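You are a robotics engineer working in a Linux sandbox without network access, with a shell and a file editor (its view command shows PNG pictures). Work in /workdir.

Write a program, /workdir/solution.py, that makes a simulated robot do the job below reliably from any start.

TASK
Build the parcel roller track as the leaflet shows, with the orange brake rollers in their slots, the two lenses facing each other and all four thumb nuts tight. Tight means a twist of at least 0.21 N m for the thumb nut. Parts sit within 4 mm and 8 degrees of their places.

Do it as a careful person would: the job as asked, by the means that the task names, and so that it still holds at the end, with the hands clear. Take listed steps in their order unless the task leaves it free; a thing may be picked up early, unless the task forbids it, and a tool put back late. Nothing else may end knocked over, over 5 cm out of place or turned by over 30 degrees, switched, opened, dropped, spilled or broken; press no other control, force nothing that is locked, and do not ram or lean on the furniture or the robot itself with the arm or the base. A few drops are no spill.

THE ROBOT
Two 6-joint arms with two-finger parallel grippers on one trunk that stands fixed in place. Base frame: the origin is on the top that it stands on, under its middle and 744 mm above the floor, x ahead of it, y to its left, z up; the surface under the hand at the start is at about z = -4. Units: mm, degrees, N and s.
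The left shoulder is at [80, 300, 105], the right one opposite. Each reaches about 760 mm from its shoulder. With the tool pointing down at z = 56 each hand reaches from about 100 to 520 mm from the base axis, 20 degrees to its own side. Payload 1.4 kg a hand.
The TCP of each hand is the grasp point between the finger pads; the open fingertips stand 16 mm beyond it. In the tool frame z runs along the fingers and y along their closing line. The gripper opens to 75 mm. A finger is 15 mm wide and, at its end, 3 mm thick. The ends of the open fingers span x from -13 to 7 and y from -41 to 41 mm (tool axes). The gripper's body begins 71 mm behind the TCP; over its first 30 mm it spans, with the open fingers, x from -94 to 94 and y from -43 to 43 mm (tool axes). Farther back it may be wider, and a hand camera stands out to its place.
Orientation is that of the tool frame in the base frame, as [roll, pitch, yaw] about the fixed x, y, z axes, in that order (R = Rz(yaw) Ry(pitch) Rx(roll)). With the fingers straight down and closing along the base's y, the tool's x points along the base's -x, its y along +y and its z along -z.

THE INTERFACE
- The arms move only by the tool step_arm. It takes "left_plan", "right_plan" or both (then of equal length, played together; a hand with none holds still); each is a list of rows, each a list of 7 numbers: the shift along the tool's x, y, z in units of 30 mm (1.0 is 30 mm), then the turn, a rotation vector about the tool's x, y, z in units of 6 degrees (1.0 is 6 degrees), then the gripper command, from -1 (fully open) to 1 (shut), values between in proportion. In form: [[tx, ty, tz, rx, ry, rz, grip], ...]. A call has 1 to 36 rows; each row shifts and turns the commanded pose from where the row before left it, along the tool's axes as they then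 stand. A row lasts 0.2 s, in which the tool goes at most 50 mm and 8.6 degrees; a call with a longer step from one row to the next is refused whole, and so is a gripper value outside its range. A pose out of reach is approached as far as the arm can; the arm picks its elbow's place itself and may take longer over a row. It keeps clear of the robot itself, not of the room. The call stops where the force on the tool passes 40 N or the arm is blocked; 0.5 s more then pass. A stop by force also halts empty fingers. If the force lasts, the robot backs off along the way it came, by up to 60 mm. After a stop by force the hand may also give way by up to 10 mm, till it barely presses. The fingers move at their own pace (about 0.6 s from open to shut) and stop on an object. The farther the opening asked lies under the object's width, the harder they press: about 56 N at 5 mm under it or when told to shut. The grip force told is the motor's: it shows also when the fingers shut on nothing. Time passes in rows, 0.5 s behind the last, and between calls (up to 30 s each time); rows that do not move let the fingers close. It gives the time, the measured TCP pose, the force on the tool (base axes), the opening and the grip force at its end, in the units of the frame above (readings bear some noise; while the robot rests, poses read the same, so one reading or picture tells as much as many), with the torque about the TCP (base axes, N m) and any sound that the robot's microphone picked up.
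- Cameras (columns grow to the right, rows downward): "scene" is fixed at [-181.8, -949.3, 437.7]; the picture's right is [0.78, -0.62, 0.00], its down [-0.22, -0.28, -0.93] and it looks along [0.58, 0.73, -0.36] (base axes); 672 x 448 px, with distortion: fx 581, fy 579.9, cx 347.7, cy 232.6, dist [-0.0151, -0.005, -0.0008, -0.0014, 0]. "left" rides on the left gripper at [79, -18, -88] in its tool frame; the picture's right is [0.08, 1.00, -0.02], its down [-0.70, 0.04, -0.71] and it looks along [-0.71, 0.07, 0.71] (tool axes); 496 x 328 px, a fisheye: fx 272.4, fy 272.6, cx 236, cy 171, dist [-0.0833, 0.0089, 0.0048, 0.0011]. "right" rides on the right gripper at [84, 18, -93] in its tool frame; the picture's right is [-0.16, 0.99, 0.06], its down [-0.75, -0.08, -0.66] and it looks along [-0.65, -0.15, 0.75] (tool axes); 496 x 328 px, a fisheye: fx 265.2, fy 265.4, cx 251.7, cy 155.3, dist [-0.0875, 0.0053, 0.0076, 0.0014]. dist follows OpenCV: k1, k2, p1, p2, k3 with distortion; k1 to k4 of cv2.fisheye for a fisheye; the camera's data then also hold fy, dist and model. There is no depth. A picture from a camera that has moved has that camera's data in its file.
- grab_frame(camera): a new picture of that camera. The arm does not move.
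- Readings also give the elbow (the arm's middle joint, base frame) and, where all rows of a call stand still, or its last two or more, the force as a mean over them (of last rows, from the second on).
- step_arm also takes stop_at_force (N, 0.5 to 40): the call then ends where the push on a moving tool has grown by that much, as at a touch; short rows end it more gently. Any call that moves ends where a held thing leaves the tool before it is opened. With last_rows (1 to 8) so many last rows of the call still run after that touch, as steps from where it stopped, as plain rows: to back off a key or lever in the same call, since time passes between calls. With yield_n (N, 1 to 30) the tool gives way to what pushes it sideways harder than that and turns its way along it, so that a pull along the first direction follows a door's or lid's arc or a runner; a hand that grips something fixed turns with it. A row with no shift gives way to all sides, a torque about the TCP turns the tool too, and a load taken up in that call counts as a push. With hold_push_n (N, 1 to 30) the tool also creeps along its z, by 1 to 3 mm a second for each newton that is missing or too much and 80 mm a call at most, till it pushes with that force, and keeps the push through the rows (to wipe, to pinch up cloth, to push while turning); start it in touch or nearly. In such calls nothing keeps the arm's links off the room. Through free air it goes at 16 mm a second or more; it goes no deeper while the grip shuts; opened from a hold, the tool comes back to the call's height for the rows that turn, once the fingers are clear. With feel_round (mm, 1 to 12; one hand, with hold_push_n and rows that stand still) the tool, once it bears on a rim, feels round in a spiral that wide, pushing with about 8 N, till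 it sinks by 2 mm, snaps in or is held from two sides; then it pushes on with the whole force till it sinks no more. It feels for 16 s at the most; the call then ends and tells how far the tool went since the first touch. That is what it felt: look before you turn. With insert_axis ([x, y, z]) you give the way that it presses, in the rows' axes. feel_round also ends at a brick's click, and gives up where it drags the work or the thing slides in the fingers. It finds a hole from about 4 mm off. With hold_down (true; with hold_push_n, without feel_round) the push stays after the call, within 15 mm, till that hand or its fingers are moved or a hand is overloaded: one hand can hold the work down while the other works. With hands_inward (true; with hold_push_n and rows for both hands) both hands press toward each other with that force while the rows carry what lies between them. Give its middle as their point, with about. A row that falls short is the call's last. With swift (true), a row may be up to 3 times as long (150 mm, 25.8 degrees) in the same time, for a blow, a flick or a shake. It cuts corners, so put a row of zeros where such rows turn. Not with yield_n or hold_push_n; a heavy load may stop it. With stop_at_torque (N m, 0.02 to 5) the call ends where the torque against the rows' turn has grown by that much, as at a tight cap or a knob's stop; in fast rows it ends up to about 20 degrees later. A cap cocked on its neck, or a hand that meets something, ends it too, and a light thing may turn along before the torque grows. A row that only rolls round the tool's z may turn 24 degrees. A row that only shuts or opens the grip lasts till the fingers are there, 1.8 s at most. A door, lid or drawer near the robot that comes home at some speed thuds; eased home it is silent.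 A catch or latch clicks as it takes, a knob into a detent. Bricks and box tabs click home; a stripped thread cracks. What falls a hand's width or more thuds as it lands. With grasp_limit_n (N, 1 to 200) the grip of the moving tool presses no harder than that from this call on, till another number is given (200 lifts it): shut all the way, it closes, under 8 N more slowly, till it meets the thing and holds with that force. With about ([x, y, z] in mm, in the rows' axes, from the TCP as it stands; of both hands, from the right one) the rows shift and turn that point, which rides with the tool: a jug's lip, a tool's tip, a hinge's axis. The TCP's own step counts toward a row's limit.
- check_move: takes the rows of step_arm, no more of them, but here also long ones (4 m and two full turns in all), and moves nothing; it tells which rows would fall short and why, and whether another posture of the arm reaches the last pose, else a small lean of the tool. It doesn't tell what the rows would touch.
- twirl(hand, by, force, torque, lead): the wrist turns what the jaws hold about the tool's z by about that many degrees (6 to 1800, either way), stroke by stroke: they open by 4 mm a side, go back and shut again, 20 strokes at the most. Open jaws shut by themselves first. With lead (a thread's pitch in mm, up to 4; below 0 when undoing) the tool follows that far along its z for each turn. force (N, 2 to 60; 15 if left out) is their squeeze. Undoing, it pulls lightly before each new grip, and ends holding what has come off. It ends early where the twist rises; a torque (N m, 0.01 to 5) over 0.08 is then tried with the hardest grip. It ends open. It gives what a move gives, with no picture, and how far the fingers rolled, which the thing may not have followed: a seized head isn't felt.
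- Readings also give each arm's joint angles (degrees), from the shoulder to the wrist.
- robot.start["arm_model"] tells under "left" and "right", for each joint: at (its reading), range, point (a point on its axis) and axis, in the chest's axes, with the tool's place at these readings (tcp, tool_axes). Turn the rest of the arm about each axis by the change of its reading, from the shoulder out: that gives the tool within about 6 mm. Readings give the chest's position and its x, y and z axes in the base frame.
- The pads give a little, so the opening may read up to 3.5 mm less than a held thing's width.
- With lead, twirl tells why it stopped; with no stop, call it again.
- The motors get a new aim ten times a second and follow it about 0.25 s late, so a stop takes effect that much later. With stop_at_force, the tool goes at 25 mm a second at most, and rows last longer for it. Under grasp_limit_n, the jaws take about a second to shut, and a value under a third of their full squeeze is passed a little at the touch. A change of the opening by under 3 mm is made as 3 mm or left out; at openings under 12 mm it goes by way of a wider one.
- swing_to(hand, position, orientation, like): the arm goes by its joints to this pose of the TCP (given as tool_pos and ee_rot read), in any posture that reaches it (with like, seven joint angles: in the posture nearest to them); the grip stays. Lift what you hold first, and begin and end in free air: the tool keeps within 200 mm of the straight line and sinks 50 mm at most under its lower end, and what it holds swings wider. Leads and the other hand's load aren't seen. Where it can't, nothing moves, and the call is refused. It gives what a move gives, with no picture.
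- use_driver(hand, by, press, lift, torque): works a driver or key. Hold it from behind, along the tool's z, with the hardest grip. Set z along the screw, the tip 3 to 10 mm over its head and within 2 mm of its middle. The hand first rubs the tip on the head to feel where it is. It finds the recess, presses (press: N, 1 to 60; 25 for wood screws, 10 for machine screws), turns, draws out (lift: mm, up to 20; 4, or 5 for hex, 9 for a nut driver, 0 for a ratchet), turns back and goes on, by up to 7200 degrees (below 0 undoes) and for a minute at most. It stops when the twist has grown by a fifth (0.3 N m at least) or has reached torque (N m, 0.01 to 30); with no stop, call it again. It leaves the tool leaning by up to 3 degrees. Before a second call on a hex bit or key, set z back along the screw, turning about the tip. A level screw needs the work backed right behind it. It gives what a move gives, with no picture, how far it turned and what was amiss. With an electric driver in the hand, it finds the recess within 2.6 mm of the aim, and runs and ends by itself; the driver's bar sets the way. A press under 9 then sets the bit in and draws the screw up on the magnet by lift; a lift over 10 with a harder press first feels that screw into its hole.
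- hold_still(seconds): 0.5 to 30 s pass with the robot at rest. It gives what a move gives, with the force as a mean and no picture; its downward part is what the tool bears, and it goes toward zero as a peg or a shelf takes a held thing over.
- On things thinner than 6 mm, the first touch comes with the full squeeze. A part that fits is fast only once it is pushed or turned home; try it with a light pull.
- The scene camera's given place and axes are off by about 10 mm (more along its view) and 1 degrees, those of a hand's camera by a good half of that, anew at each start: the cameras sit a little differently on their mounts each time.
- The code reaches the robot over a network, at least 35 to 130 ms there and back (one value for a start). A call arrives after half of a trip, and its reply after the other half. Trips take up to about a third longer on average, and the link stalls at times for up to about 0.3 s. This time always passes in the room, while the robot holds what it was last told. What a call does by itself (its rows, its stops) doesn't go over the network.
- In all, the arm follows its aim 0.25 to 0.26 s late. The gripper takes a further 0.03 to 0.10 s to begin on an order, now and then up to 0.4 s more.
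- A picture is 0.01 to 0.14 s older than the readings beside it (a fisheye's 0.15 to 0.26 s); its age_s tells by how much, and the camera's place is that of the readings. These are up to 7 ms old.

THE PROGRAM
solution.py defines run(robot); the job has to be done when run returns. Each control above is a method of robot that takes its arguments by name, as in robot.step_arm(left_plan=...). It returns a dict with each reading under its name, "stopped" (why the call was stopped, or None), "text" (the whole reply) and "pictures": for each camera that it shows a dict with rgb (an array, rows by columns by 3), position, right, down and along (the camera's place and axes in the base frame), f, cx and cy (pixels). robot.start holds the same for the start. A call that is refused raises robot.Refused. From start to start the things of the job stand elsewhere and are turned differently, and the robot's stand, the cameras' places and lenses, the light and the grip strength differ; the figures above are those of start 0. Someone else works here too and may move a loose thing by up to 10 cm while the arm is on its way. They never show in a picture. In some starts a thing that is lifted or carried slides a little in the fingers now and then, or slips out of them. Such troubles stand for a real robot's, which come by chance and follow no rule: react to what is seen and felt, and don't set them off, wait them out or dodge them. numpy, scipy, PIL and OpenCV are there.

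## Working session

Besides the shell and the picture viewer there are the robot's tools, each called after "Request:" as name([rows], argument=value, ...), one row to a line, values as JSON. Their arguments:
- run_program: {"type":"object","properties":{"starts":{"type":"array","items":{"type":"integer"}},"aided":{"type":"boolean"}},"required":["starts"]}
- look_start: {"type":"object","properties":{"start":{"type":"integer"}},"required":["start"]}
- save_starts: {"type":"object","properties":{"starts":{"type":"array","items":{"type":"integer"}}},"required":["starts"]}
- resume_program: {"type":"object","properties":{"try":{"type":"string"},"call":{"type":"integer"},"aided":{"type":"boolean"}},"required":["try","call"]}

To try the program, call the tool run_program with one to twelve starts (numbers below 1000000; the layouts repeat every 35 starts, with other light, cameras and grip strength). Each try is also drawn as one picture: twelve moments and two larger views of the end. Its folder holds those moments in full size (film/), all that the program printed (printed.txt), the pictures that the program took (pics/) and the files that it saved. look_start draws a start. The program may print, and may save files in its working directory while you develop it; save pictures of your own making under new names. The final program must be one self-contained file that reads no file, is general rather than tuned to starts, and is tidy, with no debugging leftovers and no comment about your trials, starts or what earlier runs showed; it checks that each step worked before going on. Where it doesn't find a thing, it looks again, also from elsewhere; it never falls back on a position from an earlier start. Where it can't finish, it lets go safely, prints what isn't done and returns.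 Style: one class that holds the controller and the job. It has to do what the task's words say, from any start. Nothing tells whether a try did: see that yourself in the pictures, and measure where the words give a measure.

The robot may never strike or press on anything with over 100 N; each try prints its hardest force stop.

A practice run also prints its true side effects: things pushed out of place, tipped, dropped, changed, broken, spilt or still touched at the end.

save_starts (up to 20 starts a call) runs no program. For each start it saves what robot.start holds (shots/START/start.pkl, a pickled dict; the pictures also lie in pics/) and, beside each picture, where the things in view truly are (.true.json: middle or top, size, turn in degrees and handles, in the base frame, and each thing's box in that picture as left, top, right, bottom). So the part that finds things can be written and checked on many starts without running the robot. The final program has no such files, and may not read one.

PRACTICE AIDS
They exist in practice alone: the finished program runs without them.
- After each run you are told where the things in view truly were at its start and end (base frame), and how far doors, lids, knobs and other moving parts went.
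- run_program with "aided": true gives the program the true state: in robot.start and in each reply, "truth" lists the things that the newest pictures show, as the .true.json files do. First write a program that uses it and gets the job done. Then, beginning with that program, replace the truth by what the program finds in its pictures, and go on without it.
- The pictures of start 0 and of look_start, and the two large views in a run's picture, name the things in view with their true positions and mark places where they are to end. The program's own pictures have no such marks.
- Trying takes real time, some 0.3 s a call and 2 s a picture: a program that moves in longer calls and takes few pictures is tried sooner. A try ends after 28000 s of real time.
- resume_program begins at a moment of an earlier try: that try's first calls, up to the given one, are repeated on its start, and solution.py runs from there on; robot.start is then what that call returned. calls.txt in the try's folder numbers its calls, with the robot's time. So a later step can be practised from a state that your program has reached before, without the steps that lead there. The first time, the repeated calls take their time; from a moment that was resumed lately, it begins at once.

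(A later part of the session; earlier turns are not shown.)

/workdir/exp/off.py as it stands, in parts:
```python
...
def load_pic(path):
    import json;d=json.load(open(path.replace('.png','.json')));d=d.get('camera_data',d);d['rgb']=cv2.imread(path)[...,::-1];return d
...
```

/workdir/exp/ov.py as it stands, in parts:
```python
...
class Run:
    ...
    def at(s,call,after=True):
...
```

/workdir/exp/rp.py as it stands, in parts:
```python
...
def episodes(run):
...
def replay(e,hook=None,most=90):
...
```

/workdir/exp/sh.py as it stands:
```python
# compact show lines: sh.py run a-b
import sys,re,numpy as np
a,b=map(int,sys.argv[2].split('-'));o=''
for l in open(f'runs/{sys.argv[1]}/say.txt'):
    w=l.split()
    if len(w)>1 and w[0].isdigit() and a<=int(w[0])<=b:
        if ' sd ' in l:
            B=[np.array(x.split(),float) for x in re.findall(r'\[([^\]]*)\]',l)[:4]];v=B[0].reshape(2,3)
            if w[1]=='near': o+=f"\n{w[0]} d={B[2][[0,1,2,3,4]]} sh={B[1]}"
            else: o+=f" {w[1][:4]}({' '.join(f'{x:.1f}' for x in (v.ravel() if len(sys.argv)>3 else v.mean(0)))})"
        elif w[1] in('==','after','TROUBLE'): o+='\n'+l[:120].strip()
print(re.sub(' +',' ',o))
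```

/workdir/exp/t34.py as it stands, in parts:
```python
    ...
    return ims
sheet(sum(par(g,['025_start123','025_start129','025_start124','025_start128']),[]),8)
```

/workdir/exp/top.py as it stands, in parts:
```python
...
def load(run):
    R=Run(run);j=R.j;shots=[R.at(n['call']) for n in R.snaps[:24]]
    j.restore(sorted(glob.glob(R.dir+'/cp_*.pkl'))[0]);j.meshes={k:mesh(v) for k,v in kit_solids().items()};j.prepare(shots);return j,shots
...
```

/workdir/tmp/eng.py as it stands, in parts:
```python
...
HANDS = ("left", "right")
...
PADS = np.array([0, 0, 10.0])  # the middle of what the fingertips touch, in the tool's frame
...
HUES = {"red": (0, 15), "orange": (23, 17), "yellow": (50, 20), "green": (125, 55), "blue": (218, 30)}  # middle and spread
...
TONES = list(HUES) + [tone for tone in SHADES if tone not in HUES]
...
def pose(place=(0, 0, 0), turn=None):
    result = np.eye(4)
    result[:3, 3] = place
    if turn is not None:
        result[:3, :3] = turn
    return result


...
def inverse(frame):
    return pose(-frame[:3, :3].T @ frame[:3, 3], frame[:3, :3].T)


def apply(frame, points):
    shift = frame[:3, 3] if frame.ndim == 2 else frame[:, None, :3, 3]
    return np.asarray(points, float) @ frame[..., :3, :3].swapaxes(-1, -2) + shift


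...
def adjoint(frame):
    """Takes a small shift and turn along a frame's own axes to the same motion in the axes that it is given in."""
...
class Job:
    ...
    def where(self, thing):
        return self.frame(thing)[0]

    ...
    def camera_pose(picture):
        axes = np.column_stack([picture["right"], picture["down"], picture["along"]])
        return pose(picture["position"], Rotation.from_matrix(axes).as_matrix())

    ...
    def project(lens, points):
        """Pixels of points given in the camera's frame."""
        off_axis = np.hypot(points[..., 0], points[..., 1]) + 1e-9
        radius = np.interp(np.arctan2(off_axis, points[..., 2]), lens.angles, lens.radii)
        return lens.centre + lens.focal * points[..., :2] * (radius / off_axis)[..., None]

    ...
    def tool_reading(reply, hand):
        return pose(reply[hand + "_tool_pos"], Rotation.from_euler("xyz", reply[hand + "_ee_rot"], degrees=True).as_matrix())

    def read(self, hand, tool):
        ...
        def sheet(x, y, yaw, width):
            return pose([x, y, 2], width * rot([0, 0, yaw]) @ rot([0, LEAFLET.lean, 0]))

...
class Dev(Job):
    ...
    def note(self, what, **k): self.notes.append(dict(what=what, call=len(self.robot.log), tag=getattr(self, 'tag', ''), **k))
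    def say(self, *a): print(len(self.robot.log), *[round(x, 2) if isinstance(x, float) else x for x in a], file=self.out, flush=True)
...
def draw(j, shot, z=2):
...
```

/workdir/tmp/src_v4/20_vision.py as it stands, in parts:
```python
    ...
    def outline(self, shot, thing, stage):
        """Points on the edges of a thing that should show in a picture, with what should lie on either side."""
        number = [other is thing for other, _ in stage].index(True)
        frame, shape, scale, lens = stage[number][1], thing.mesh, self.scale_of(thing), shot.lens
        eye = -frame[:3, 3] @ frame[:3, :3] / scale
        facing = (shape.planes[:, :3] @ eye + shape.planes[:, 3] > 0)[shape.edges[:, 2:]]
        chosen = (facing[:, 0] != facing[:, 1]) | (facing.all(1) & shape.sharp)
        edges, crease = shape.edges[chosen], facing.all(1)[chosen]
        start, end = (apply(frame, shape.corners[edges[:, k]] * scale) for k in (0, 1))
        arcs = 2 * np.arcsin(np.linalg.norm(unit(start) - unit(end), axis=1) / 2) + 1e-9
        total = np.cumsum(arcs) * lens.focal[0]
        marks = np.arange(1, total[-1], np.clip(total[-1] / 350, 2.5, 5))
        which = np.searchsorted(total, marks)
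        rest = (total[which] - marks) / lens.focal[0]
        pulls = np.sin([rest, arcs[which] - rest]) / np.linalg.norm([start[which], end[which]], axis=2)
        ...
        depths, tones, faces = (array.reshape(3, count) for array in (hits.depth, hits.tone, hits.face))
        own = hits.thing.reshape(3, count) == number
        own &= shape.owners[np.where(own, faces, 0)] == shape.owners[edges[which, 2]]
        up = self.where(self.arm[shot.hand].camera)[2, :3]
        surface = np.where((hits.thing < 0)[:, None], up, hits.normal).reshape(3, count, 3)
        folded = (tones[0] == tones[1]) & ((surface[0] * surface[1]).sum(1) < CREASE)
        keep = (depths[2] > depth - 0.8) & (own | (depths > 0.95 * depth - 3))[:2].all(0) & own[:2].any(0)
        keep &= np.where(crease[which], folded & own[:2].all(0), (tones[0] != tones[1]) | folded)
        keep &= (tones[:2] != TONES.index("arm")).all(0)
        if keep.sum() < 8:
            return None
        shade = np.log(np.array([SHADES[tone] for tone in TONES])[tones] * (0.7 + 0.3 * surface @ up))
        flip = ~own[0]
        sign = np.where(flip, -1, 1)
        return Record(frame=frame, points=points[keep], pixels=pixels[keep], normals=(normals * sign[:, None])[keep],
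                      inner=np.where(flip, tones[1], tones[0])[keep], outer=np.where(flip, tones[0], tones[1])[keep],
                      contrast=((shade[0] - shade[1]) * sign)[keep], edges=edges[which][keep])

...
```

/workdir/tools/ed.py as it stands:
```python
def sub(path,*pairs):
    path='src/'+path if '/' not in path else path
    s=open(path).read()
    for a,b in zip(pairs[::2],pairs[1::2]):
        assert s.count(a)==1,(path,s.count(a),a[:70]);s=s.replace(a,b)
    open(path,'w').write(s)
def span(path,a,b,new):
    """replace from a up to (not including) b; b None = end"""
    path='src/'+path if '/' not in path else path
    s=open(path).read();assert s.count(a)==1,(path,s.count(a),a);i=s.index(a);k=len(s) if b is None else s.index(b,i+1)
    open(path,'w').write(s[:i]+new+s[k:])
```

View /workdir/tmp/a.png

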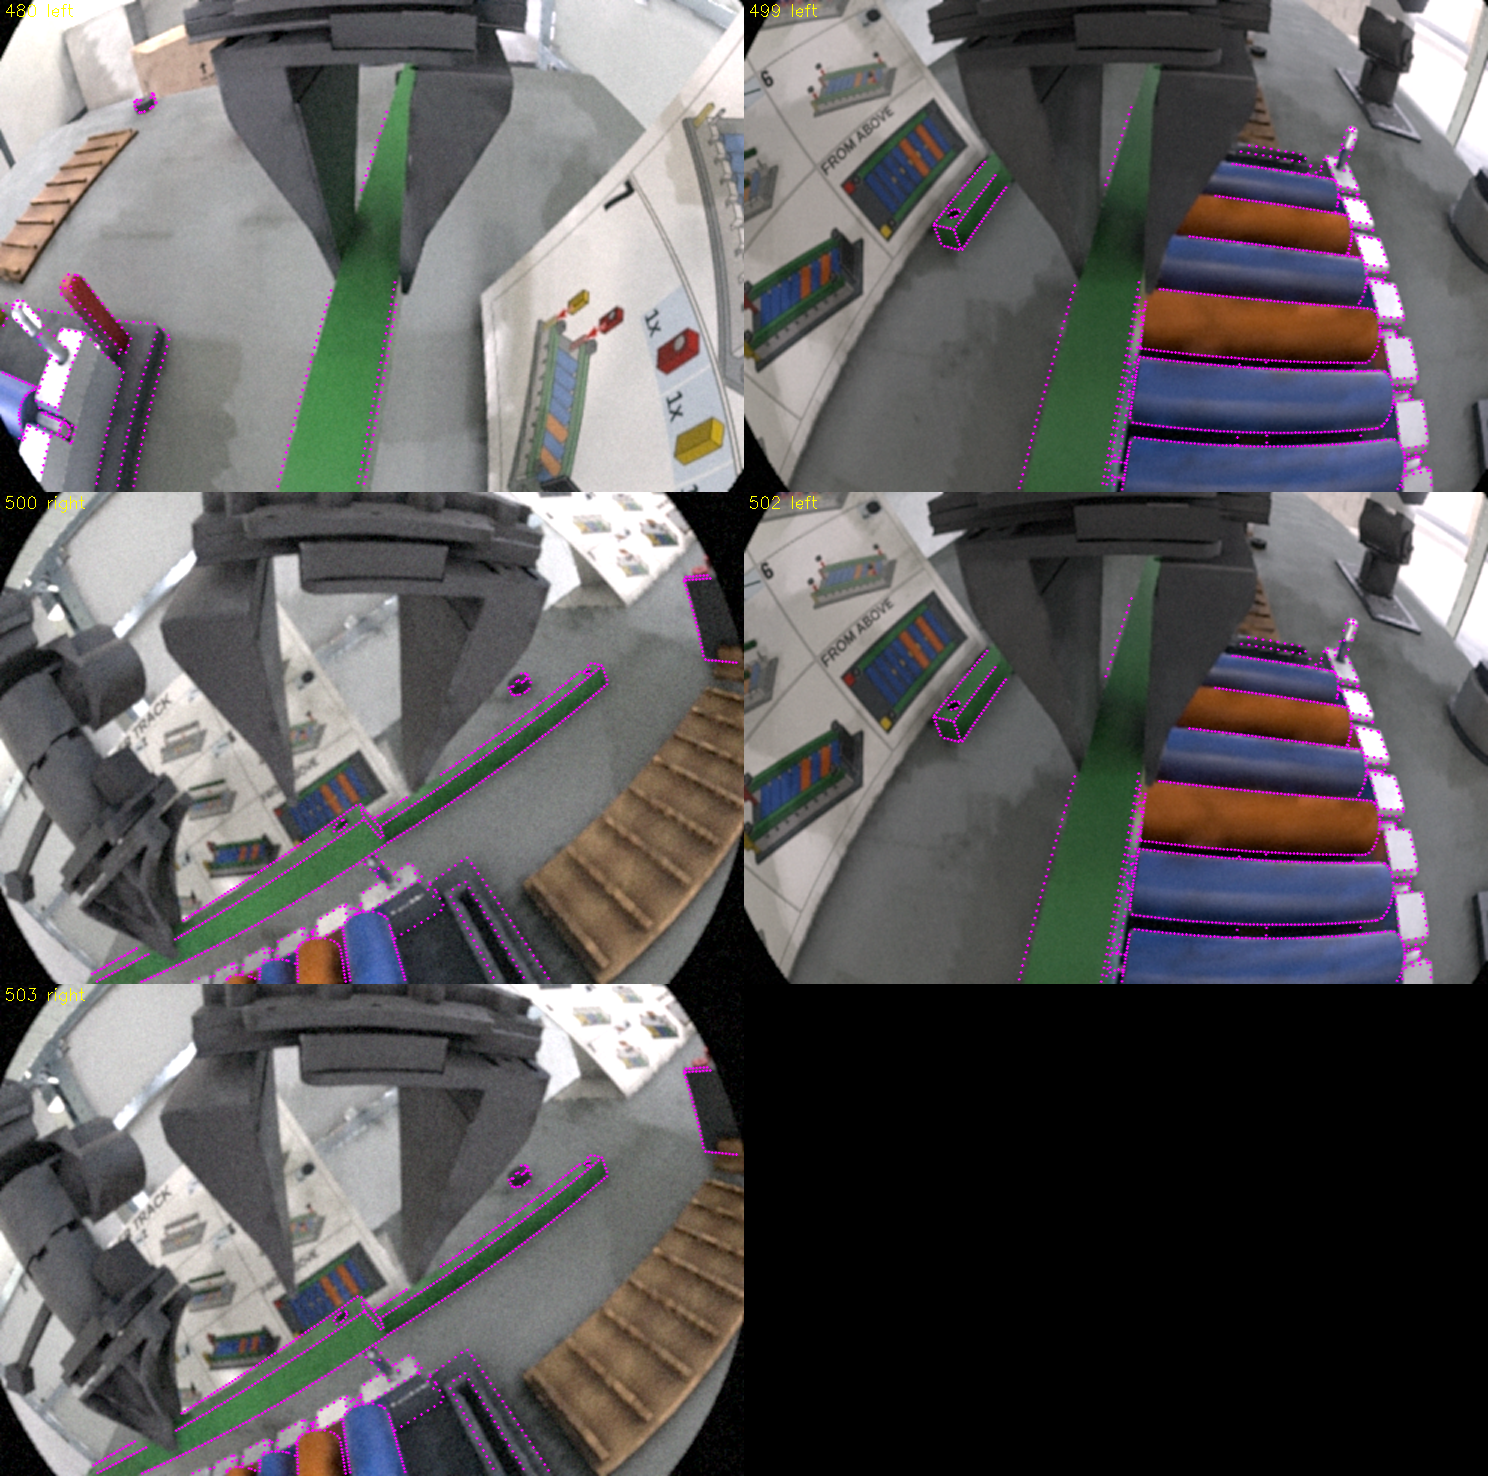

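```bash
cd /workdir; cat > exp/t35.py <<'E'
# held delta in tool axes at the first 'set' of each placement
exec(open('exp/ov.py').read())
import re
for run in sorted(sum((glob.glob(f'runs/{a}*') for a in sys.argv[2:]),[])):
    r=pickle.load(open(run+'/rec.pkl','rb'));S=[n for n in r['notes'] if n['what']=='snap' and 'after' in n];out=[];kind=None;T=None
    cam={h:(inverse(Job.tool_reading(r['start'],h))@Job.camera_pose(load_pic(run+f'/pics/000_{h}.png')))[1,3] for h in HANDS}
    for l in open(run+'/say.txt'):
        w=l.split()
        if len(w)<3: continue
        if w[1]=='==' and w[2] not in('strokes','rake'): kind,hand,first=w[2],w[3],True
        if kind in sys.argv[1].split(','):
            if w[1]=='set' and first:
                first=False;n=[n for n in S if n['call']<=int(w[0])][-1];k,_,local,dl=[p for p in n['parts'] if p[1]==hand][0];d=n['after'][dl]
                v=adjoint(pose(-PADS)@local)@d;out.append(f"{kind[0]}{hand[0].upper()} x{v[0]:.1f} y{v[1]:.1f} r{v[3]:.1f} ");cnt=0
            if w[1]=='set': out[-1]+='*'
    print(run[-3:],f"{cam['left']:.0f} {cam['right']:.0f}",' | '.join(out))
E
export OMP_NUM_THREADS=1; python3 exp/t35.py rail,bar 025 031; cat > exp/t36.py <<'E'
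exec(open('exp/ov.py').read())
R=Run('031_start135');ims=[]
for c,after in ((480,False),(480,True),(486,True),(679,False)):
    sh=R.at(c,after);R.j.furniture=[];ims.append(draw(R.j,sh,3)[::-1,::-1][80:,540:900].copy())
sheet(ims,4)
E
python3 exp/t36.py
```

```text
120 -21 11 rR x-0.6 y-0.3 r0.9 * | rL x-0.5 y0.5 r0.4 * | bR x0.8 y-0.0 r1.1 * | bR x-4.4 y-0.1 r0.0 *
121 -13 14 rR x2.9 y-0.1 r0.3 ** | rL x0.1 y0.3 r0.0 * | bL x-1.5 y0.3 r-1.3 * | bR x-3.7 y-0.1 r-0.2 *
122 -10 20 rL x0.2 y-0.3 r0.0 * | rR x1.5 y0.3 r0.3 ** | bL x2.3 y0.3 r-1.8 * | bR x0.3 y0.1 r0.9 *
123 -10 14 rL x-0.8 y0.1 r0.5 * | rL x0.2 y-0.1 r-0.3 * | bL x-2.2 y0.6 r-0.9 * | bL x-1.4 y0.3 r-0.4 *
124 -12 18 rL x0.9 y-0.0 r-0.2 ********* | rR x0.2 y0.0 r0.1 * | rL x1.7 y-0.1 r-0.2 ********* | rR x0.0 y0.1 r0.1 ********* | rR x-1.0 y-0.3 r0.8 ********* | rL x-2.7 y0.5 r-1.5 ********* | rL x0.8 y0.3 r-1.0 ********* | rL x0.9 y-0.1 r-0.6 ********* | rR x1.0 y0.1 r0.1 ********* | rR x0.6 y0.2 r0.0 ********* | rR x-1.4 y-0.4 r0.8 ********* | rL x1.2 y-0.2 r-0.7 ********* | rL x0.9 y-0.1 r-0.6 ********* | rR x-0.3 y-0.2 r0.8 *********
125 -16 18 rL x-0.8 y-0.1 r-0.5 * | rR x-1.2 y-0.3 r0.1 * | bL x-1.8 y1.1 r-2.9 ********* | bR x-2.9 y-0.3 r-0.4 *
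126 -21 18 rL x-0.1 y0.5 r-0.5 * | rR x-2.1 y0.2 r0.3 * | bL x-1.5 y0.5 r0.4 * | bR x1.6 y-0.0 r1.2 *
127 -10 14 rL x0.5 y0.2 r0.1 * | rR x-1.7 y0.1 r0.3 * | bR x0.5 y-0.1 r-0.3 * | bL x-1.9 y0.2 r-0.0 *
128 -15 20 rR x1.2 y0.1 r0.7 ** | rL x-0.3 y0.3 r0.1 * | bR x0.5 y-0.9 r2.9 *** | bL x-3.0 y1.2 r-3.3 *
129 -14 10 rR x-0.9 y-0.3 r0.2 * | rR x-0.9 y0.0 r0.1 * | bR x1.6 y0.0 r0.3 * | bL x2.8 y0.2 r-0.2 *
130 -10 9 rR x-1.7 y0.2 r0.0 * | rL x0.3 y0.0 r-0.8 * | bR x-0.3 y0.1 r0.6 * | bL x2.9 y0.6 r-1.1 *
131 -13 18 rL x0.8 y0.0 r-0.3 * | rR x1.9 y0.2 r0.2 * | bR x0.8 y-0.5 r-0.1 * | bL x1.2 y-0.3 r-0.3 *
132 -14 13 rL x-0.1 y-0.3 r-0.2 *
133 -17 22 rL x-2.5 y0.3 r0.1 * | rR x-1.0 y-0.0 r0.3 * | bR x-0.9 y-0.4 r0.6 * | bL x-1.2 y0.8 r-4.0 ****
134 -11 15 rR x-0.0 y-0.2 r0.4 * | rL x-0.5 y-0.1 r-0.0 * | bL x-1.1 y0.5 r-0.9 * | bR x0.7 y-0.2 r0.8 *
135 -17 15 rL x-0.1 y-0.2 r-0.3 ** | rL x0.2 y0.3 r0.0 * | bL x-2.6 y1.6 r-4.1 ********* | bL x-0.0 y0.6 r-3.2 ********* | bL x-3.6 y0.4 r0.9 * | bR x0.4 y-0.2 r0.3 ***
136 -16 12 rL x2.3 y-0.1 r-0.5 * | rR x-1.9 y0.0 r-0.1 * | bR x1.1 y-0.5 r1.2 * | bL x-0.2 y0.0 r-0.1 *
137 -18 14 rR x2.1 y0.2 r0.5 * | rL x0.3 y-0.1 r-0.1 ** | bL x-1.1 y0.2 r0.4 * | bR x-4.1 y0.1 r-0.7 *
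138 -16 10 rR x0.6 y-0.4 r0.3 * | rL x-1.8 y-0.2 r0.0 * | bR x-0.8 y0.1 r-0.2 * | bL x1.5 y0.1 r-0.2 *
139 -20 22 rL x0.2 y0.3 r0.3 * | rR x-0.8 y-0.0 r0.4 * | bR x-0.6 y-0.7 r0.5 * | bL x3.1 y-0.1 r0.4 **
```

View /workdir/tmp/a.png

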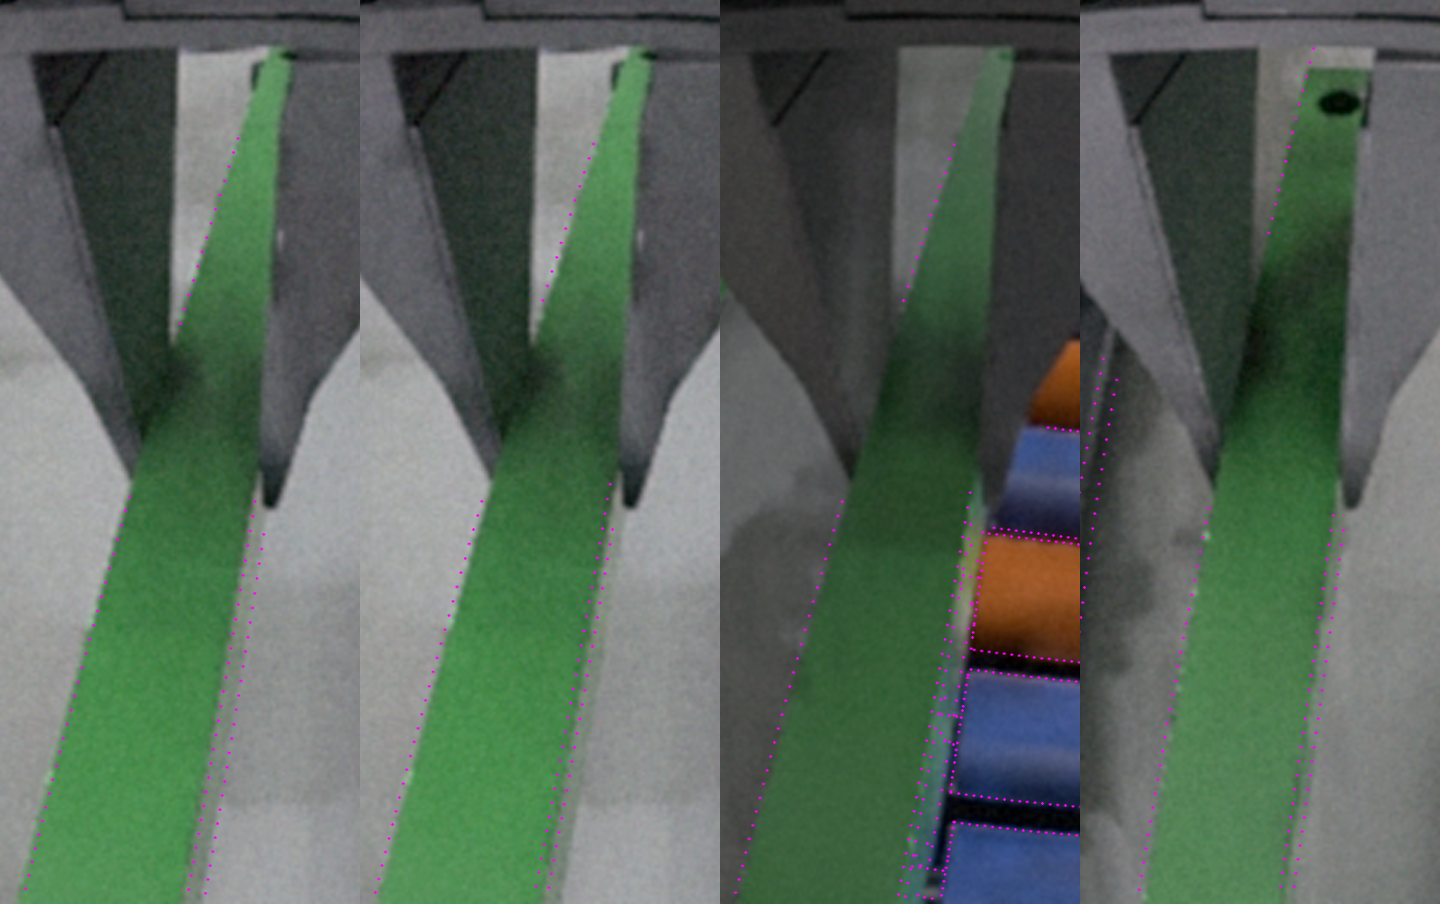

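```bash
cd /workdir; cat exp/rp.py; export OMP_NUM_THREADS=1; python3 exp/t35.py nut 025 031 | cut -c1-220
```

```text
# open-loop replay of the estimator over one carried part: episodes(run) / replay(run, call0)
exec(open('exp/ov.py').read())
import re
def episodes(run):
    L=open(f'runs/{run}/say.txt').read().splitlines();E=[]
    for l in L:
        w=l.split()
        if len(w)>2 and w[1]=='==':
            B=re.findall(r'\[([^\]]*)\]',l);E.append(Record(run=run,call=int(w[0]),kind=w[2],hand=w[3],shut=None,end=None,at=np.array(B[2].split(),float) if len(B)>2 else None))
        elif E and w[1]=='width': E[-1].shut=int(w[0])
        elif E and E[-1].end is None and w[1] in('after','TROUBLE'): E[-1].end=int(w[0])-3
    return [e for e in E if e.shut and e.end and glob.glob(f'runs/{run}/cp_{e.call:04d}_*.pkl')]
RUNS={}
def replay(e,hook=None,most=90):
    R=RUNS.get(e.run) or RUNS.setdefault(e.run,Run(e.run));j=R.j
    j.restore(glob.glob(f'runs/{e.run}/cp_{e.call:04d}_*.pkl')[0]);j.meshes={k:mesh(v) for k,v in kit_solids().items()}
    for p in j.parts: p.mesh=j.meshes[p.kind]
    part=min(j.loose(e.kind),key=lambda p:np.linalg.norm(j.where(p)[:2,3]-e.at));pics={n['call']:R.pics[k-len(R.snaps)] for k,n in enumerate(R.snaps)}
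    for c in range(e.call+1,min(e.end,e.shut+most)+1):
        name,a,r=R.r['log'][c-1];j.call=c
        if name=='grab_frame':
            h=a['camera'];j.robot.grab_frame=lambda camera:dict(pictures={h:load_pic(pics[c])})
            if not(hook and c>e.shut and hook(j,h,part)): j.last=Job.look(j,h,part if c<e.shut else None)
            yield c,h,j,part
        elif isinstance(r,dict):
            for h,arm in j.arm.items(): arm.width=r[h+'_width'];j.read(h,j.tool_reading(r,h))
            if c==e.shut:
                G=j.grips(e.kind)[0];T=j.where(part)@j.variants(e.kind,True)[0][:,None]@G;d=np.linalg.norm((T-j.tool(e.hand))[...,:3,:3],axis=(2,3))
                j.take_over(Record(part=part,hand=e.hand,grip=G[np.unravel_index(d.argmin(),d.shape)[1]]))
120 -21 11 
121 -13 14 nL x1.0 y-0.0 r-0.1 ********* | nL x-2.7 y0.0 r0.3 * | nR x0.5 y0.2 r-0.4 * | nR x-0.8 y0.1 r-0.0 *
122 -10 20 nR x0.4 y0.4 r0.2 *** | nL x-0.1 y-0.3 r-0.4 * | nL x-0.1 y-0.1 r-0.4 * | nR x1.4 y0.5 r0.1 ********* | nR x0.2 y0.2 r0.4 ********* | nR x1.5 y0.3 r-0.4 ********* | nR x0.6 y0.1 r-0.4 *
123 -10 14 nL x2.3 y0.0 r0.2 *** | nR x1.5 y-0.2 r0.4 * | nL x-0.0 y0.0 r-0.1 * | nR x-0.2 y-0.2 r0.5 *
124 -12 18 
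125 -16 18 nL x1.4 y-0.0 r0.0 ********* | nL x3.6 y-0.2 r0.4 * | nR x0.3 y0.4 r-0.5 *** | nR x-1.9 y-0.1 r-0.1 *
126 -21 18 nL x-0.1 y0.3 r0.4 * | nR x-1.4 y0.5 r-0.2 * | nL x0.7 y0.3 r-1.4 * | nR x-0.1 y0.5 r-0.4 ***
127 -10 14 nR x-1.9 y0.3 r-0.3 * | nL x1.1 y0.0 r-0.1 * | nL x0.8 y0.1 r-0.2 * | nR x-0.1 y0.3 r0.0 *
128 -15 20 nR x-0.6 y0.3 r-0.4 ** | nR x-0.1 y0.2 r-0.0 * | nL x-0.4 y-0.1 r1.4 *
129 -14 10 nL x-0.3 y0.0 r0.1 ** | nR x1.8 y0.0 r-0.0 * | nL x-0.6 y0.1 r-0.0 ** | nR x-4.4 y0.4 r-1.1 *
130 -10 9 nR x-0.4 y0.1 r0.3 ** | nL x0.7 y-0.0 r-0.1 * | nL x1.5 y-0.2 r0.1 * | nR x1.2 y0.1 r0.1 *
131 -13 18 nL x0.2 y-0.2 r0.2 ********* | nL x-0.1 y-0.1 r0.2 * | nR x-0.2 y0.1 r-0.0 ****** | nR x0.0 y0.1 r-0.2 * | nL x-0.2 y-0.3 r0.4 ******
132 -14 13 
133 -17 22 nR x-1.0 y0.2 r-0.2 * | nL x-0.8 y-0.3 r0.3 * | nR x-0.3 y0.1 r-0.0 * | nL x-0.4 y-0.2 r-0.2 ****
134 -11 15 nL x-0.1 y-0.3 r0.0 * | nL x-0.6 y-0.2 r-0.2 * | nR x-1.2 y-0.1 r0.2 * | nR x-1.4 y-0.4 r-0.5 *
135 -17 15 nL x1.9 y0.1 r0.1 *** | nR x1.1 y0.2 r0.6 * | nL x0.0 y0.1 r-0.3 * | nR x-0.4 y0.2 r0.3 *
136 -16 12 nL x0.8 y-0.2 r0.4 * | nL x-1.8 y-0.0 r0.2 * | nR x-0.5 y0.0 r0.2 ***** | nR x-1.1 y-0.3 r0.7 *
137 -18 14 nL x-0.3 y-0.2 r-0.1 * | nL x-0.4 y-0.2 r0.3 **** | nR x0.6 y0.2 r-0.7 * | nR x0.4 y0.2 r-0.1 *
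138 -16 10 nR x0.2 y0.1 r-0.3 * | nR x-0.6 y0.0 r0.1 **** | nL x-1.1 y-0.1 r-0.4 ** | nL x-0.6 y-0.1 r0.3 *
139 -20 22 nL x-2.2 y-0.1 r0.2 *** | nL x0.3 y-0.2 r0.3 * | nR x0.5 y0.2 r-0.2 * | nR x1.0 y0.1 r0.0 *
```

```bash
cd /workdir; cat > exp/t37.py <<'E'
exec(open('exp/rp.py').read())
def g(run):
    out=run[-3:]
    for e in [e for e in episodes(run) if e.kind=='bar'][:2]:
        for c,h,j,p in replay(e,most=22): pass
        v=adjoint(pose(-PADS)@p.local)@j.mean[p.delta];out+=f" | {e.hand[0]} {v.round(1)}"
    return out
print('\n'.join(par(g,['025_start125','025_start128','025_start122','031_start133','031_start135','031_start130','031_start139'])))
E
export OMP_NUM_THREADS=1; python3 exp/t37.py; cat > /tmp/e.py <<'E'
exec(open('tools/ed.py').read())
sub('src/20_vision.py','''        facing = (shape.planes[:, :3] @ eye + shape.planes[:, 3] > 0)[shape.edges[:, 2:]]
''','''        heights = shape.planes[:, :3] @ eye + shape.planes[:, 3]
        facing = heights[shape.edges[:, 2:]] > 0
''','''        keep &= (tones[:2] != TONES.index("arm")).all(0)
''','''        keep &= (tones[:2] != TONES.index("arm")).all(0)
        slants = heights[edges[which, 2:]] * scale / depth[:, None]  # at a grazing angle paint mirrors and loses its colour
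        keep &= ~(((slants > 0.025) & (slants < 0.2)).any(1) & shape.sharp[chosen][which] & (shape.tones[edges[which, 2]] < len(HUES)))
''')
E
python3 /tmp/e.py; echo; python3 exp/t37.py
```

```text
125 | l [-1.7  1.3  1.7 -2.7 -0.5  0.1] | r [-2.9 -0.3  2.6 -0.4 -0.1 -0. ]
128 | r [ 0.1 -1.1  1.2  2.6 -0.1 -0.2] | l [-3.1  1.2 -0.9 -3.4 -0.5  0.2]
122 | l [ 2.3  0.3  0.4 -1.9 -0.6  0.5] | r [ 0.2  0.1 -0.8  1.  -0.2 -0.3]
133 | r [-0.9 -0.4  2.6  0.6 -0.7  0.4] | l [-1.3  0.7 -1.9 -4.1 -0.1 -0. ]
135 | l [-3.3  1.6 -0.4 -4.2 -0.   0.2] | r [ 0.5 -0.1  1.4  0.2 -0.4 -0.6]
130 | r [-0.3  0.1  0.2  0.6  0.2  0.3] | l [ 3.1  0.6 -0.1 -1.2  0.2 -0. ]
139 | r [-1.  -0.4  2.1 -0.   1.1  0.2] | l [ 3.1 -0.   0.1  0.4 -0.5 -0.2]

125 | l [-0.4  0.1 -0.3 -0.3 -0.3  0.1] | r [-2.6 -0.5  3.  -0.2 -0.1 -0.1]
128 | r [-0.7  0.2 -0.2  1.  -0.   0. ] | l [-2.8  0.2 -3.   0.9 -0.1 -0.1]
122 | l [-0.1  0.4  0.9 -1.7 -0.6  0.4] | r [ 0.5  0.3 -0.9  0.9  0.  -0. ]
133 | r [-0.8 -0.3  2.8  0.6 -0.8  0.4] | l [-1.5 -0.2 -2.8 -0.1 -0.1  0. ]
135 | l [ 0.   0.1 -0.9 -1.8  0.2  0.1] | r [ 0.1 -0.1  1.2  1.7 -0.  -1. ]
130 | r [-0.5  0.1  0.4  0.6  0.2  0.3] | l [ 2.9  0.6 -0.1 -1.2  0.2 -0. ]
139 | r [ 0.   0.1 -0.1  0.   0.3 -0.1] | l [ 2.7 -0.2  0.5  0.4 -0.5 -0.1]
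```

```bash
cd /workdir; grep "== nut" runs/031_start131/say.txt; python3 exp/sh.py 031_start131 530-675 | cut -c1-170;python3 exp/sh.py 031_start131 810-911 | cut -c1-170; python3 exp/sh.py 031_start136 870-952 | cut -c1-170; python3 exp/sh.py 031_start137 670-737 | cut -c1-170
```

```text
522 == nut left 1.36 [ 0.1   0.   -0.99] [-0.94  0.   19.11] [470.05 443.67] to [-156.  -69.] True t 915.2
695 == nut left 2.28 [ 0.1   0.   -0.99] [-0.94  0.   19.1 ] [357.82 225.5 ] to [-156.   69.] True t 1149.0
818 == nut right 2.38 [ 0.1   0.   -0.99] [-0.94  0.   19.1 ] [ 440.99 -520.35] to [156.  69.] True t 1433.9
1022 == nut right 3.12 [ 0.31  0.   -0.95] [-2.78  0.   18.71] [ 579.84 -393.64] to [-156.  -69.] True t 1809.7
1140 == nut left 3.2 [ 0.41  0.   -0.91] [-3.66  0.   18.38] [178.2  466.65] to [156. -69.] True t 2085.1
 hove(-2.4 0.1 44.5)
541 d=[-0.1 -0.2 -0.5 -0.2 0.1] sh=[0.71 0.42] set(-0.3 0.0 19.7) in(1.1 0.9 13.9) sunk(1.3 0.9 14.1) sunk(1.7 0.3 13.6)
551 d=[ 0.1 -0.2 -0.7 -0.1 -0.1] sh=[0.7 0.43] set(0.1 -0.2 18.9) in(-1.6 1.8 13.9) sunk(-1.5 1.5 13.9) sunk(-1.3 1.4 13.8)
565 d=[ 0.2 -0.2 -0.7 -0. -0.2] sh=[0.67 0.42] watc(-0.6 -3.0 24.2) set(-1.1 -1.8 18.2) in(-1.3 -1.1 13.5) sunk(-0.6 -1.8 13.6) sunk(-0.9 -1.4 13.6)
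582 d=[ 0. -0.2 -0.6 -0.2 -0.1] sh=[0.72 0.43] set(0.1 1.5 18.7) in(-2.5 4.6 13.6) sunk(-1.9 4.5 13.6) sunk(-2.0 4.4 13.8)
594 d=[-0.1 -0.3 -0.5 -0.3 -0.2] sh=[0.69 0.44] set(1.9 0.4 17.4) in(1.9 0.9 13.7) sunk(2.3 1.5 13.7) sunk(2.8 0.6 13.5)
606 d=[ 0.1 -0.2 -0.7 -0.3 -0.2] sh=[0.73 0.42] watc(-0.3 0.1 26.1) set(-1.6 1.1 18.6) in(-2.7 2.7 13.8) sunk(-1.4 1.8 13.3) sunk(-0.8 1.6 13.2)
627 d=[ 0.3 -0.2 -0.8 -0.2 -0.5] sh=[0.72 0.42] set(-0.3 -0.3 19.0) in(-2.7 1.6 13.6) sunk(-2.8 1.2 13.6) sunk(-2.5 0.9 13.3)
640 d=[ 0.4 -0.2 -0.9 -0.1 -0.6] sh=[0.71 0.44] set(2.0 0.4 18.8) in(1.6 0.6 13.6) sunk(1.3 0.7 13.7) sunk(1.6 0.0 13.4)
653 d=[-0.4 -0.3 -0.7 -0.2 -0.3] sh=[0.72 0.44] watc(-0.2 2.0 26.1) set(-0.8 1.5 18.9) in(-3.3 4.5 13.6) sunk(-2.9 4.9 13.9) sunk(-2.8 4.7 14.1)
672 TROUBLE the nut doesn't go in

818 == nut right 2.38 [ 0.1 0. -0.99] [-0.94 0. 19.1 ] [ 440.99 -520.35] to [156. 69.] True t 1433.9 hove(0.9 2.0 43.0)
836 d=[0.1 0.1 0.2 0.1 0.4] sh=[0.85 0.55] set(0.1 -0.1 16.5) in(0.2 -0.4 13.1) sunk(-0.3 0.2 12.6) sunk(-0.2 0.2 12.5)
845 d=[-0.1 0.1 0.4 -0.1 0.7] sh=[0.74 0.52] set(-0.1 -0.1 16.2) in(-0.1 0.1 12.9) sunk(-0.9 -0.5 12.6) sunk(-0.8 -0.5 12.6)
856 d=[-0.3 0.2 0.5 0. 0.6] sh=[0.84 0.53] watc(-0.3 -0.2 22.8) set(0.3 0.6 18.9) in(0.1 0.2 13.0) sunk(-1.2 0.1 12.8) sunk(-0.9 0.3 12.7)
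871 d=[-0. 0.1 0.4 0. 0.5] sh=[0.83 0.52] set(-0.2 0.0 16.5) in(-0.3 0.0 13.1) sunk(-0.5 -0.3 12.7) sunk(-0.7 -0.3 13.0)
883 d=[-0.1 0.2 0.5 0.1 0.4] sh=[0.79 0.54] set(-0.4 -0.3 17.3) in(-0.2 -0.4 13.6) sunk(-0.6 0.1 13.1) sunk(-0.4 -0.1 13.1)
895 d=[-0.1 0.2 0.5 -0. 0.5] sh=[0.89 0.55] watc(1.6 -0.8 22.1) set(2.2 0.6 18.0) in(1.9 0.4 12.9) sunk(0.4 1.8 8.9) down(-0.2 1.8 6.2)
911 after 5 0.69 [-1.35 -0.03 0.06 0.3 -0.73 0.07] base [ 34.69 -42.88 0. 0. 0. 2.89]
911 == strokes right [ 0. 0. -1.] [-140. -370.]
911 TROUBLE no clear way for the left arm
911 == strokes right [ 0. 0. -1.] [-140. -370.]
 hove(1.1 2.9 42.6)
887 d=[ 0.4 0. 0. 0. -0.5] sh=[0.78 0.36] set(-0.2 0.0 18.1) in(-0.5 -1.0 13.5) sunk(0.6 -0.7 13.1) sunk(0.5 -0.9 13.3)
898 d=[ 0.7 0. 0. -0.2 -1.2] sh=[0.78 0.39] set(0.1 -0.2 17.7) in(-0.5 -0.3 12.9) sunk(-0.7 0.4 12.9) sunk(-1.1 0.2 13.2)
907 d=[ 0.7 -0. 0. -0.3 -1.4] sh=[0.82 0.41] watc(2.3 -0.5 22.8) set(-0.2 -0.8 18.4) in(0.0 -0.7 13.5) sunk(-1.4 0.2 13.3) sunk(-1.6 -0.2 13.7)
923 d=[ 0.7 0. 0.2 -0.2 -1.7] sh=[0.77 0.38] set(0.2 2.5 18.1) in(0.1 2.1 13.5) sunk(0.0 2.5 13.2) sunk(-0.2 2.2 13.6)
935 d=[ 0.7 -0. 0.1 -0.3 -1.7] sh=[0.78 0.41] set(0.8 -0.9 17.7) in(0.8 -0.3 13.7) sunk(-0.5 0.6 14.1) sunk(0.3 0.1 8.6) down(0.8 0.6 8.1)
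952 after 4 0.75 [-0.41 0.4 1.82 0.09 -0.24 -0.01] base [ 19.16 -22.74 0. 0. 0. 2.65]
952 == strokes right [ 0. 0. -1.] [-110. -330.]

673 == nut left 2.27 [ 0. 0. -1.] [-0. 0. 19.4] [268.12 480.63] to [-156. -69.] True t 1272.8 hove(2.0 0.3 43.2)
687 d=[ 0.5 -0.3 0.2 -0.2 -0.6] sh=[0.74 0.4 ] set(-0.1 0.3 20.1) in(-0.9 1.4 14.2) sunk(1.0 1.3 13.9) sunk(1.2 1.0 13.7)
696 d=[ 0.3 -0.4 0.5 -0.5 -0.7] sh=[0.72 0.46] set(-0.2 -0.2 18.2) in(0.8 0.8 14.2) sunk(1.3 1.1 14.0) sunk(1.5 0.9 14.2)
707 d=[ 0.3 -0.4 0.6 -0.5 -1. ] sh=[0.72 0.43] watc(1.5 2.5 23.1) set(-0.6 0.7 18.6) in(-0.1 2.9 14.3) sunk(0.6 2.9 14.4) sunk(1.1 2.7 14.2)
722 d=[ 0. -0.4 0.9 -0.5 -1. ] sh=[0.74 0.44] set(-0.6 0.1 19.4) in(0.3 0.2 13.7) sunk(-0.3 0.6 7.9) down(-0.4 0.8 8.0)
737 after 3 0.73 [-0.33 -0.14 0.83 0.23 0.01 -0.26] base [-5.26 -4.79 0. 0. 0. -1.65]
737 == strokes left [-0.1 0. -0.99] [-210. -455.]
```

```bash
cd /workdir; cat > exp/zo.py <<'E'
# zoom on the held part: zo.py run:call ...
exec(open('exp/ov.py').read())
ims=[];RS={}
for a in sys.argv[1:]:
    run,cs=a.split(':');R=Run(run);j=R.j
    for c in cs.split(','):
        sh=R.at(int(c));j.furniture=[];p=[p for p in j.parts if p.parent in HANDS][0]
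        for h in HANDS: j.arm[h].held=p if p.parent==h else None
        q=apply(inverse(j.where(j.arm[sh.hand].camera)),j.where(p)[:3,3]);u=j.project(sh.lens,q[None])[0];z=np.linalg.norm(q)/36
        im=cv2.getRectSubPix(draw(j,sh,z),(340,340),tuple(map(float,u*z)))[::-1,::-1].copy();cv2.putText(im,f"{run[-3:]} {R.note['call']} {sh.hand}",(4,16),0,.5,(0,255,255),1);ims.append(im)
sheet(ims,4)
E
OMP_NUM_THREADS=1 python3 exp/zo.py 031_start131:836,859,865,869,541,568,573,581 031_start136:887,910 031_start137:687,710
```

```text
(no output)
```

View /workdir/tmp/a.png

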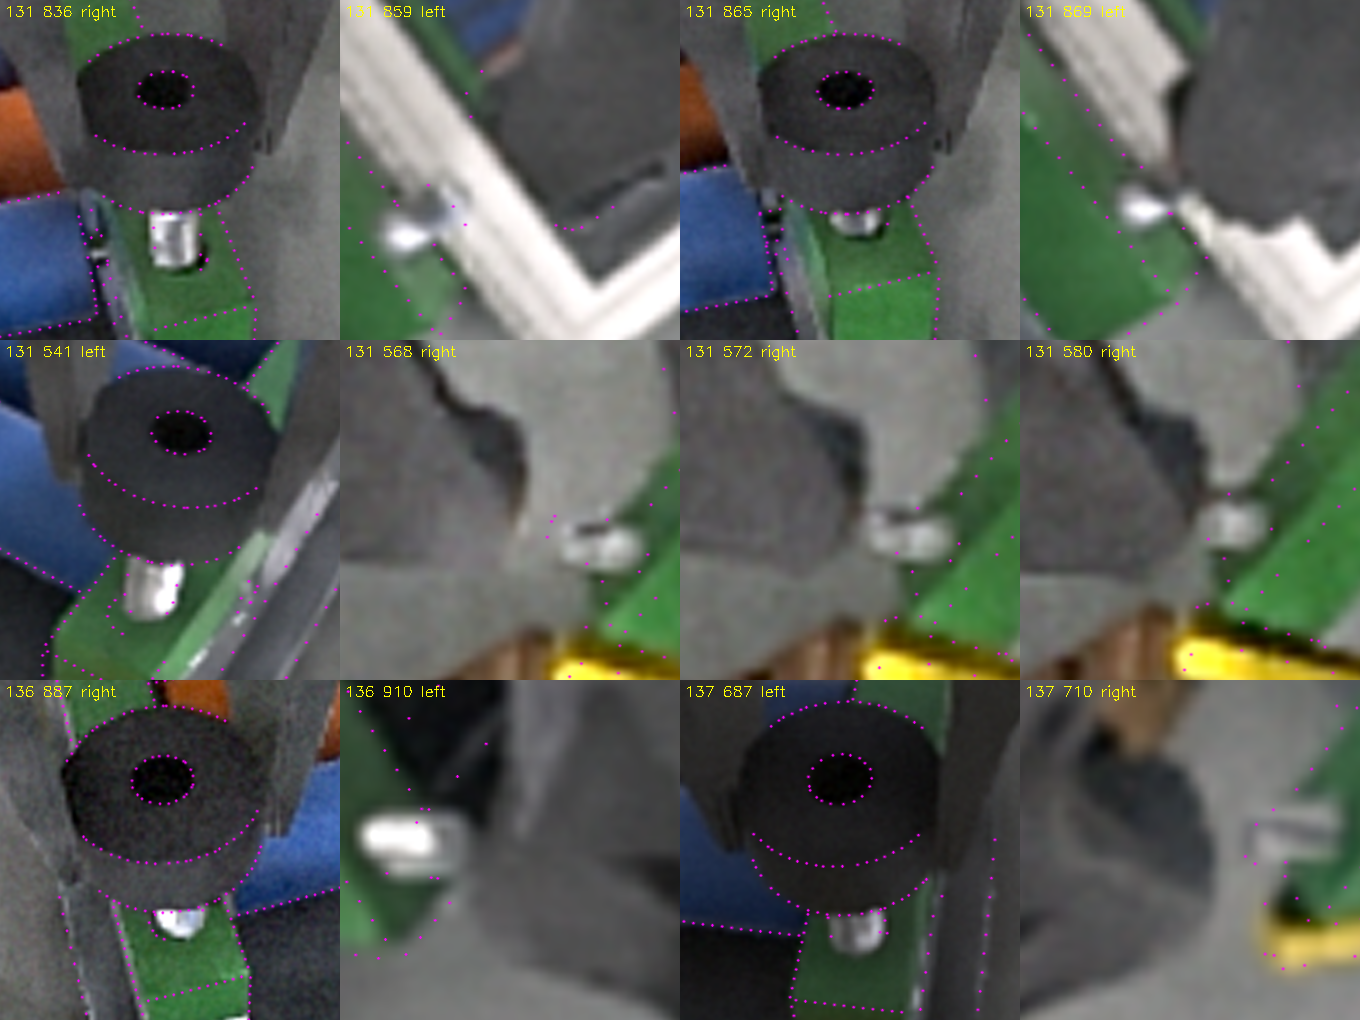

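```bash
cd /workdir; ls; ls runs | tail -20; wc -l src/*; cat build.py
```

```text
build.py
dev
exp
old
pics
runs
shots
solution.py
src
start0
tmp
tools
027_start10
027_start14
027_start45
027_start49
028_start10
028_start45
028_start49
029_start10
029_start49
030_start10
031_start130
031_start131
031_start132
031_start133
031_start134
031_start135
031_start136
031_start137
031_start138
031_start139
   256 src/00_head.py
    31 src/05_init.py
   162 src/10_model.py
   308 src/20_vision.py
   198 src/30_motion.py
   345 src/40_survey.py
   125 src/50_plan.py
   367 src/60_handle.py
    74 src/70_job.py
     8 src/90_run.py
  1874 total
import sys,glob,zlib,base64
s=''.join(open(f).read() for f in sorted(glob.glob('src/*.py')))
if sys.argv[1]=='final': s=''.join(l for l in s.splitlines(True) if not l.rstrip().endswith('# DEV'))
else: s+=''.join('\nimport io,zlib,base64\nCP=io.BytesIO(zlib.decompress(base64.b64decode(%r)))\n'%base64.b64encode(zlib.compress(open(n,'rb').read())) for n in sys.argv[1:] if n.endswith('.pkl'))+''.join(open(f'dev/{n}.py').read() for n in ['common']+sys.argv[1:] if not n.endswith('.pkl'))
compile(s,'solution.py','exec');open('solution.py','w').write(s)
```

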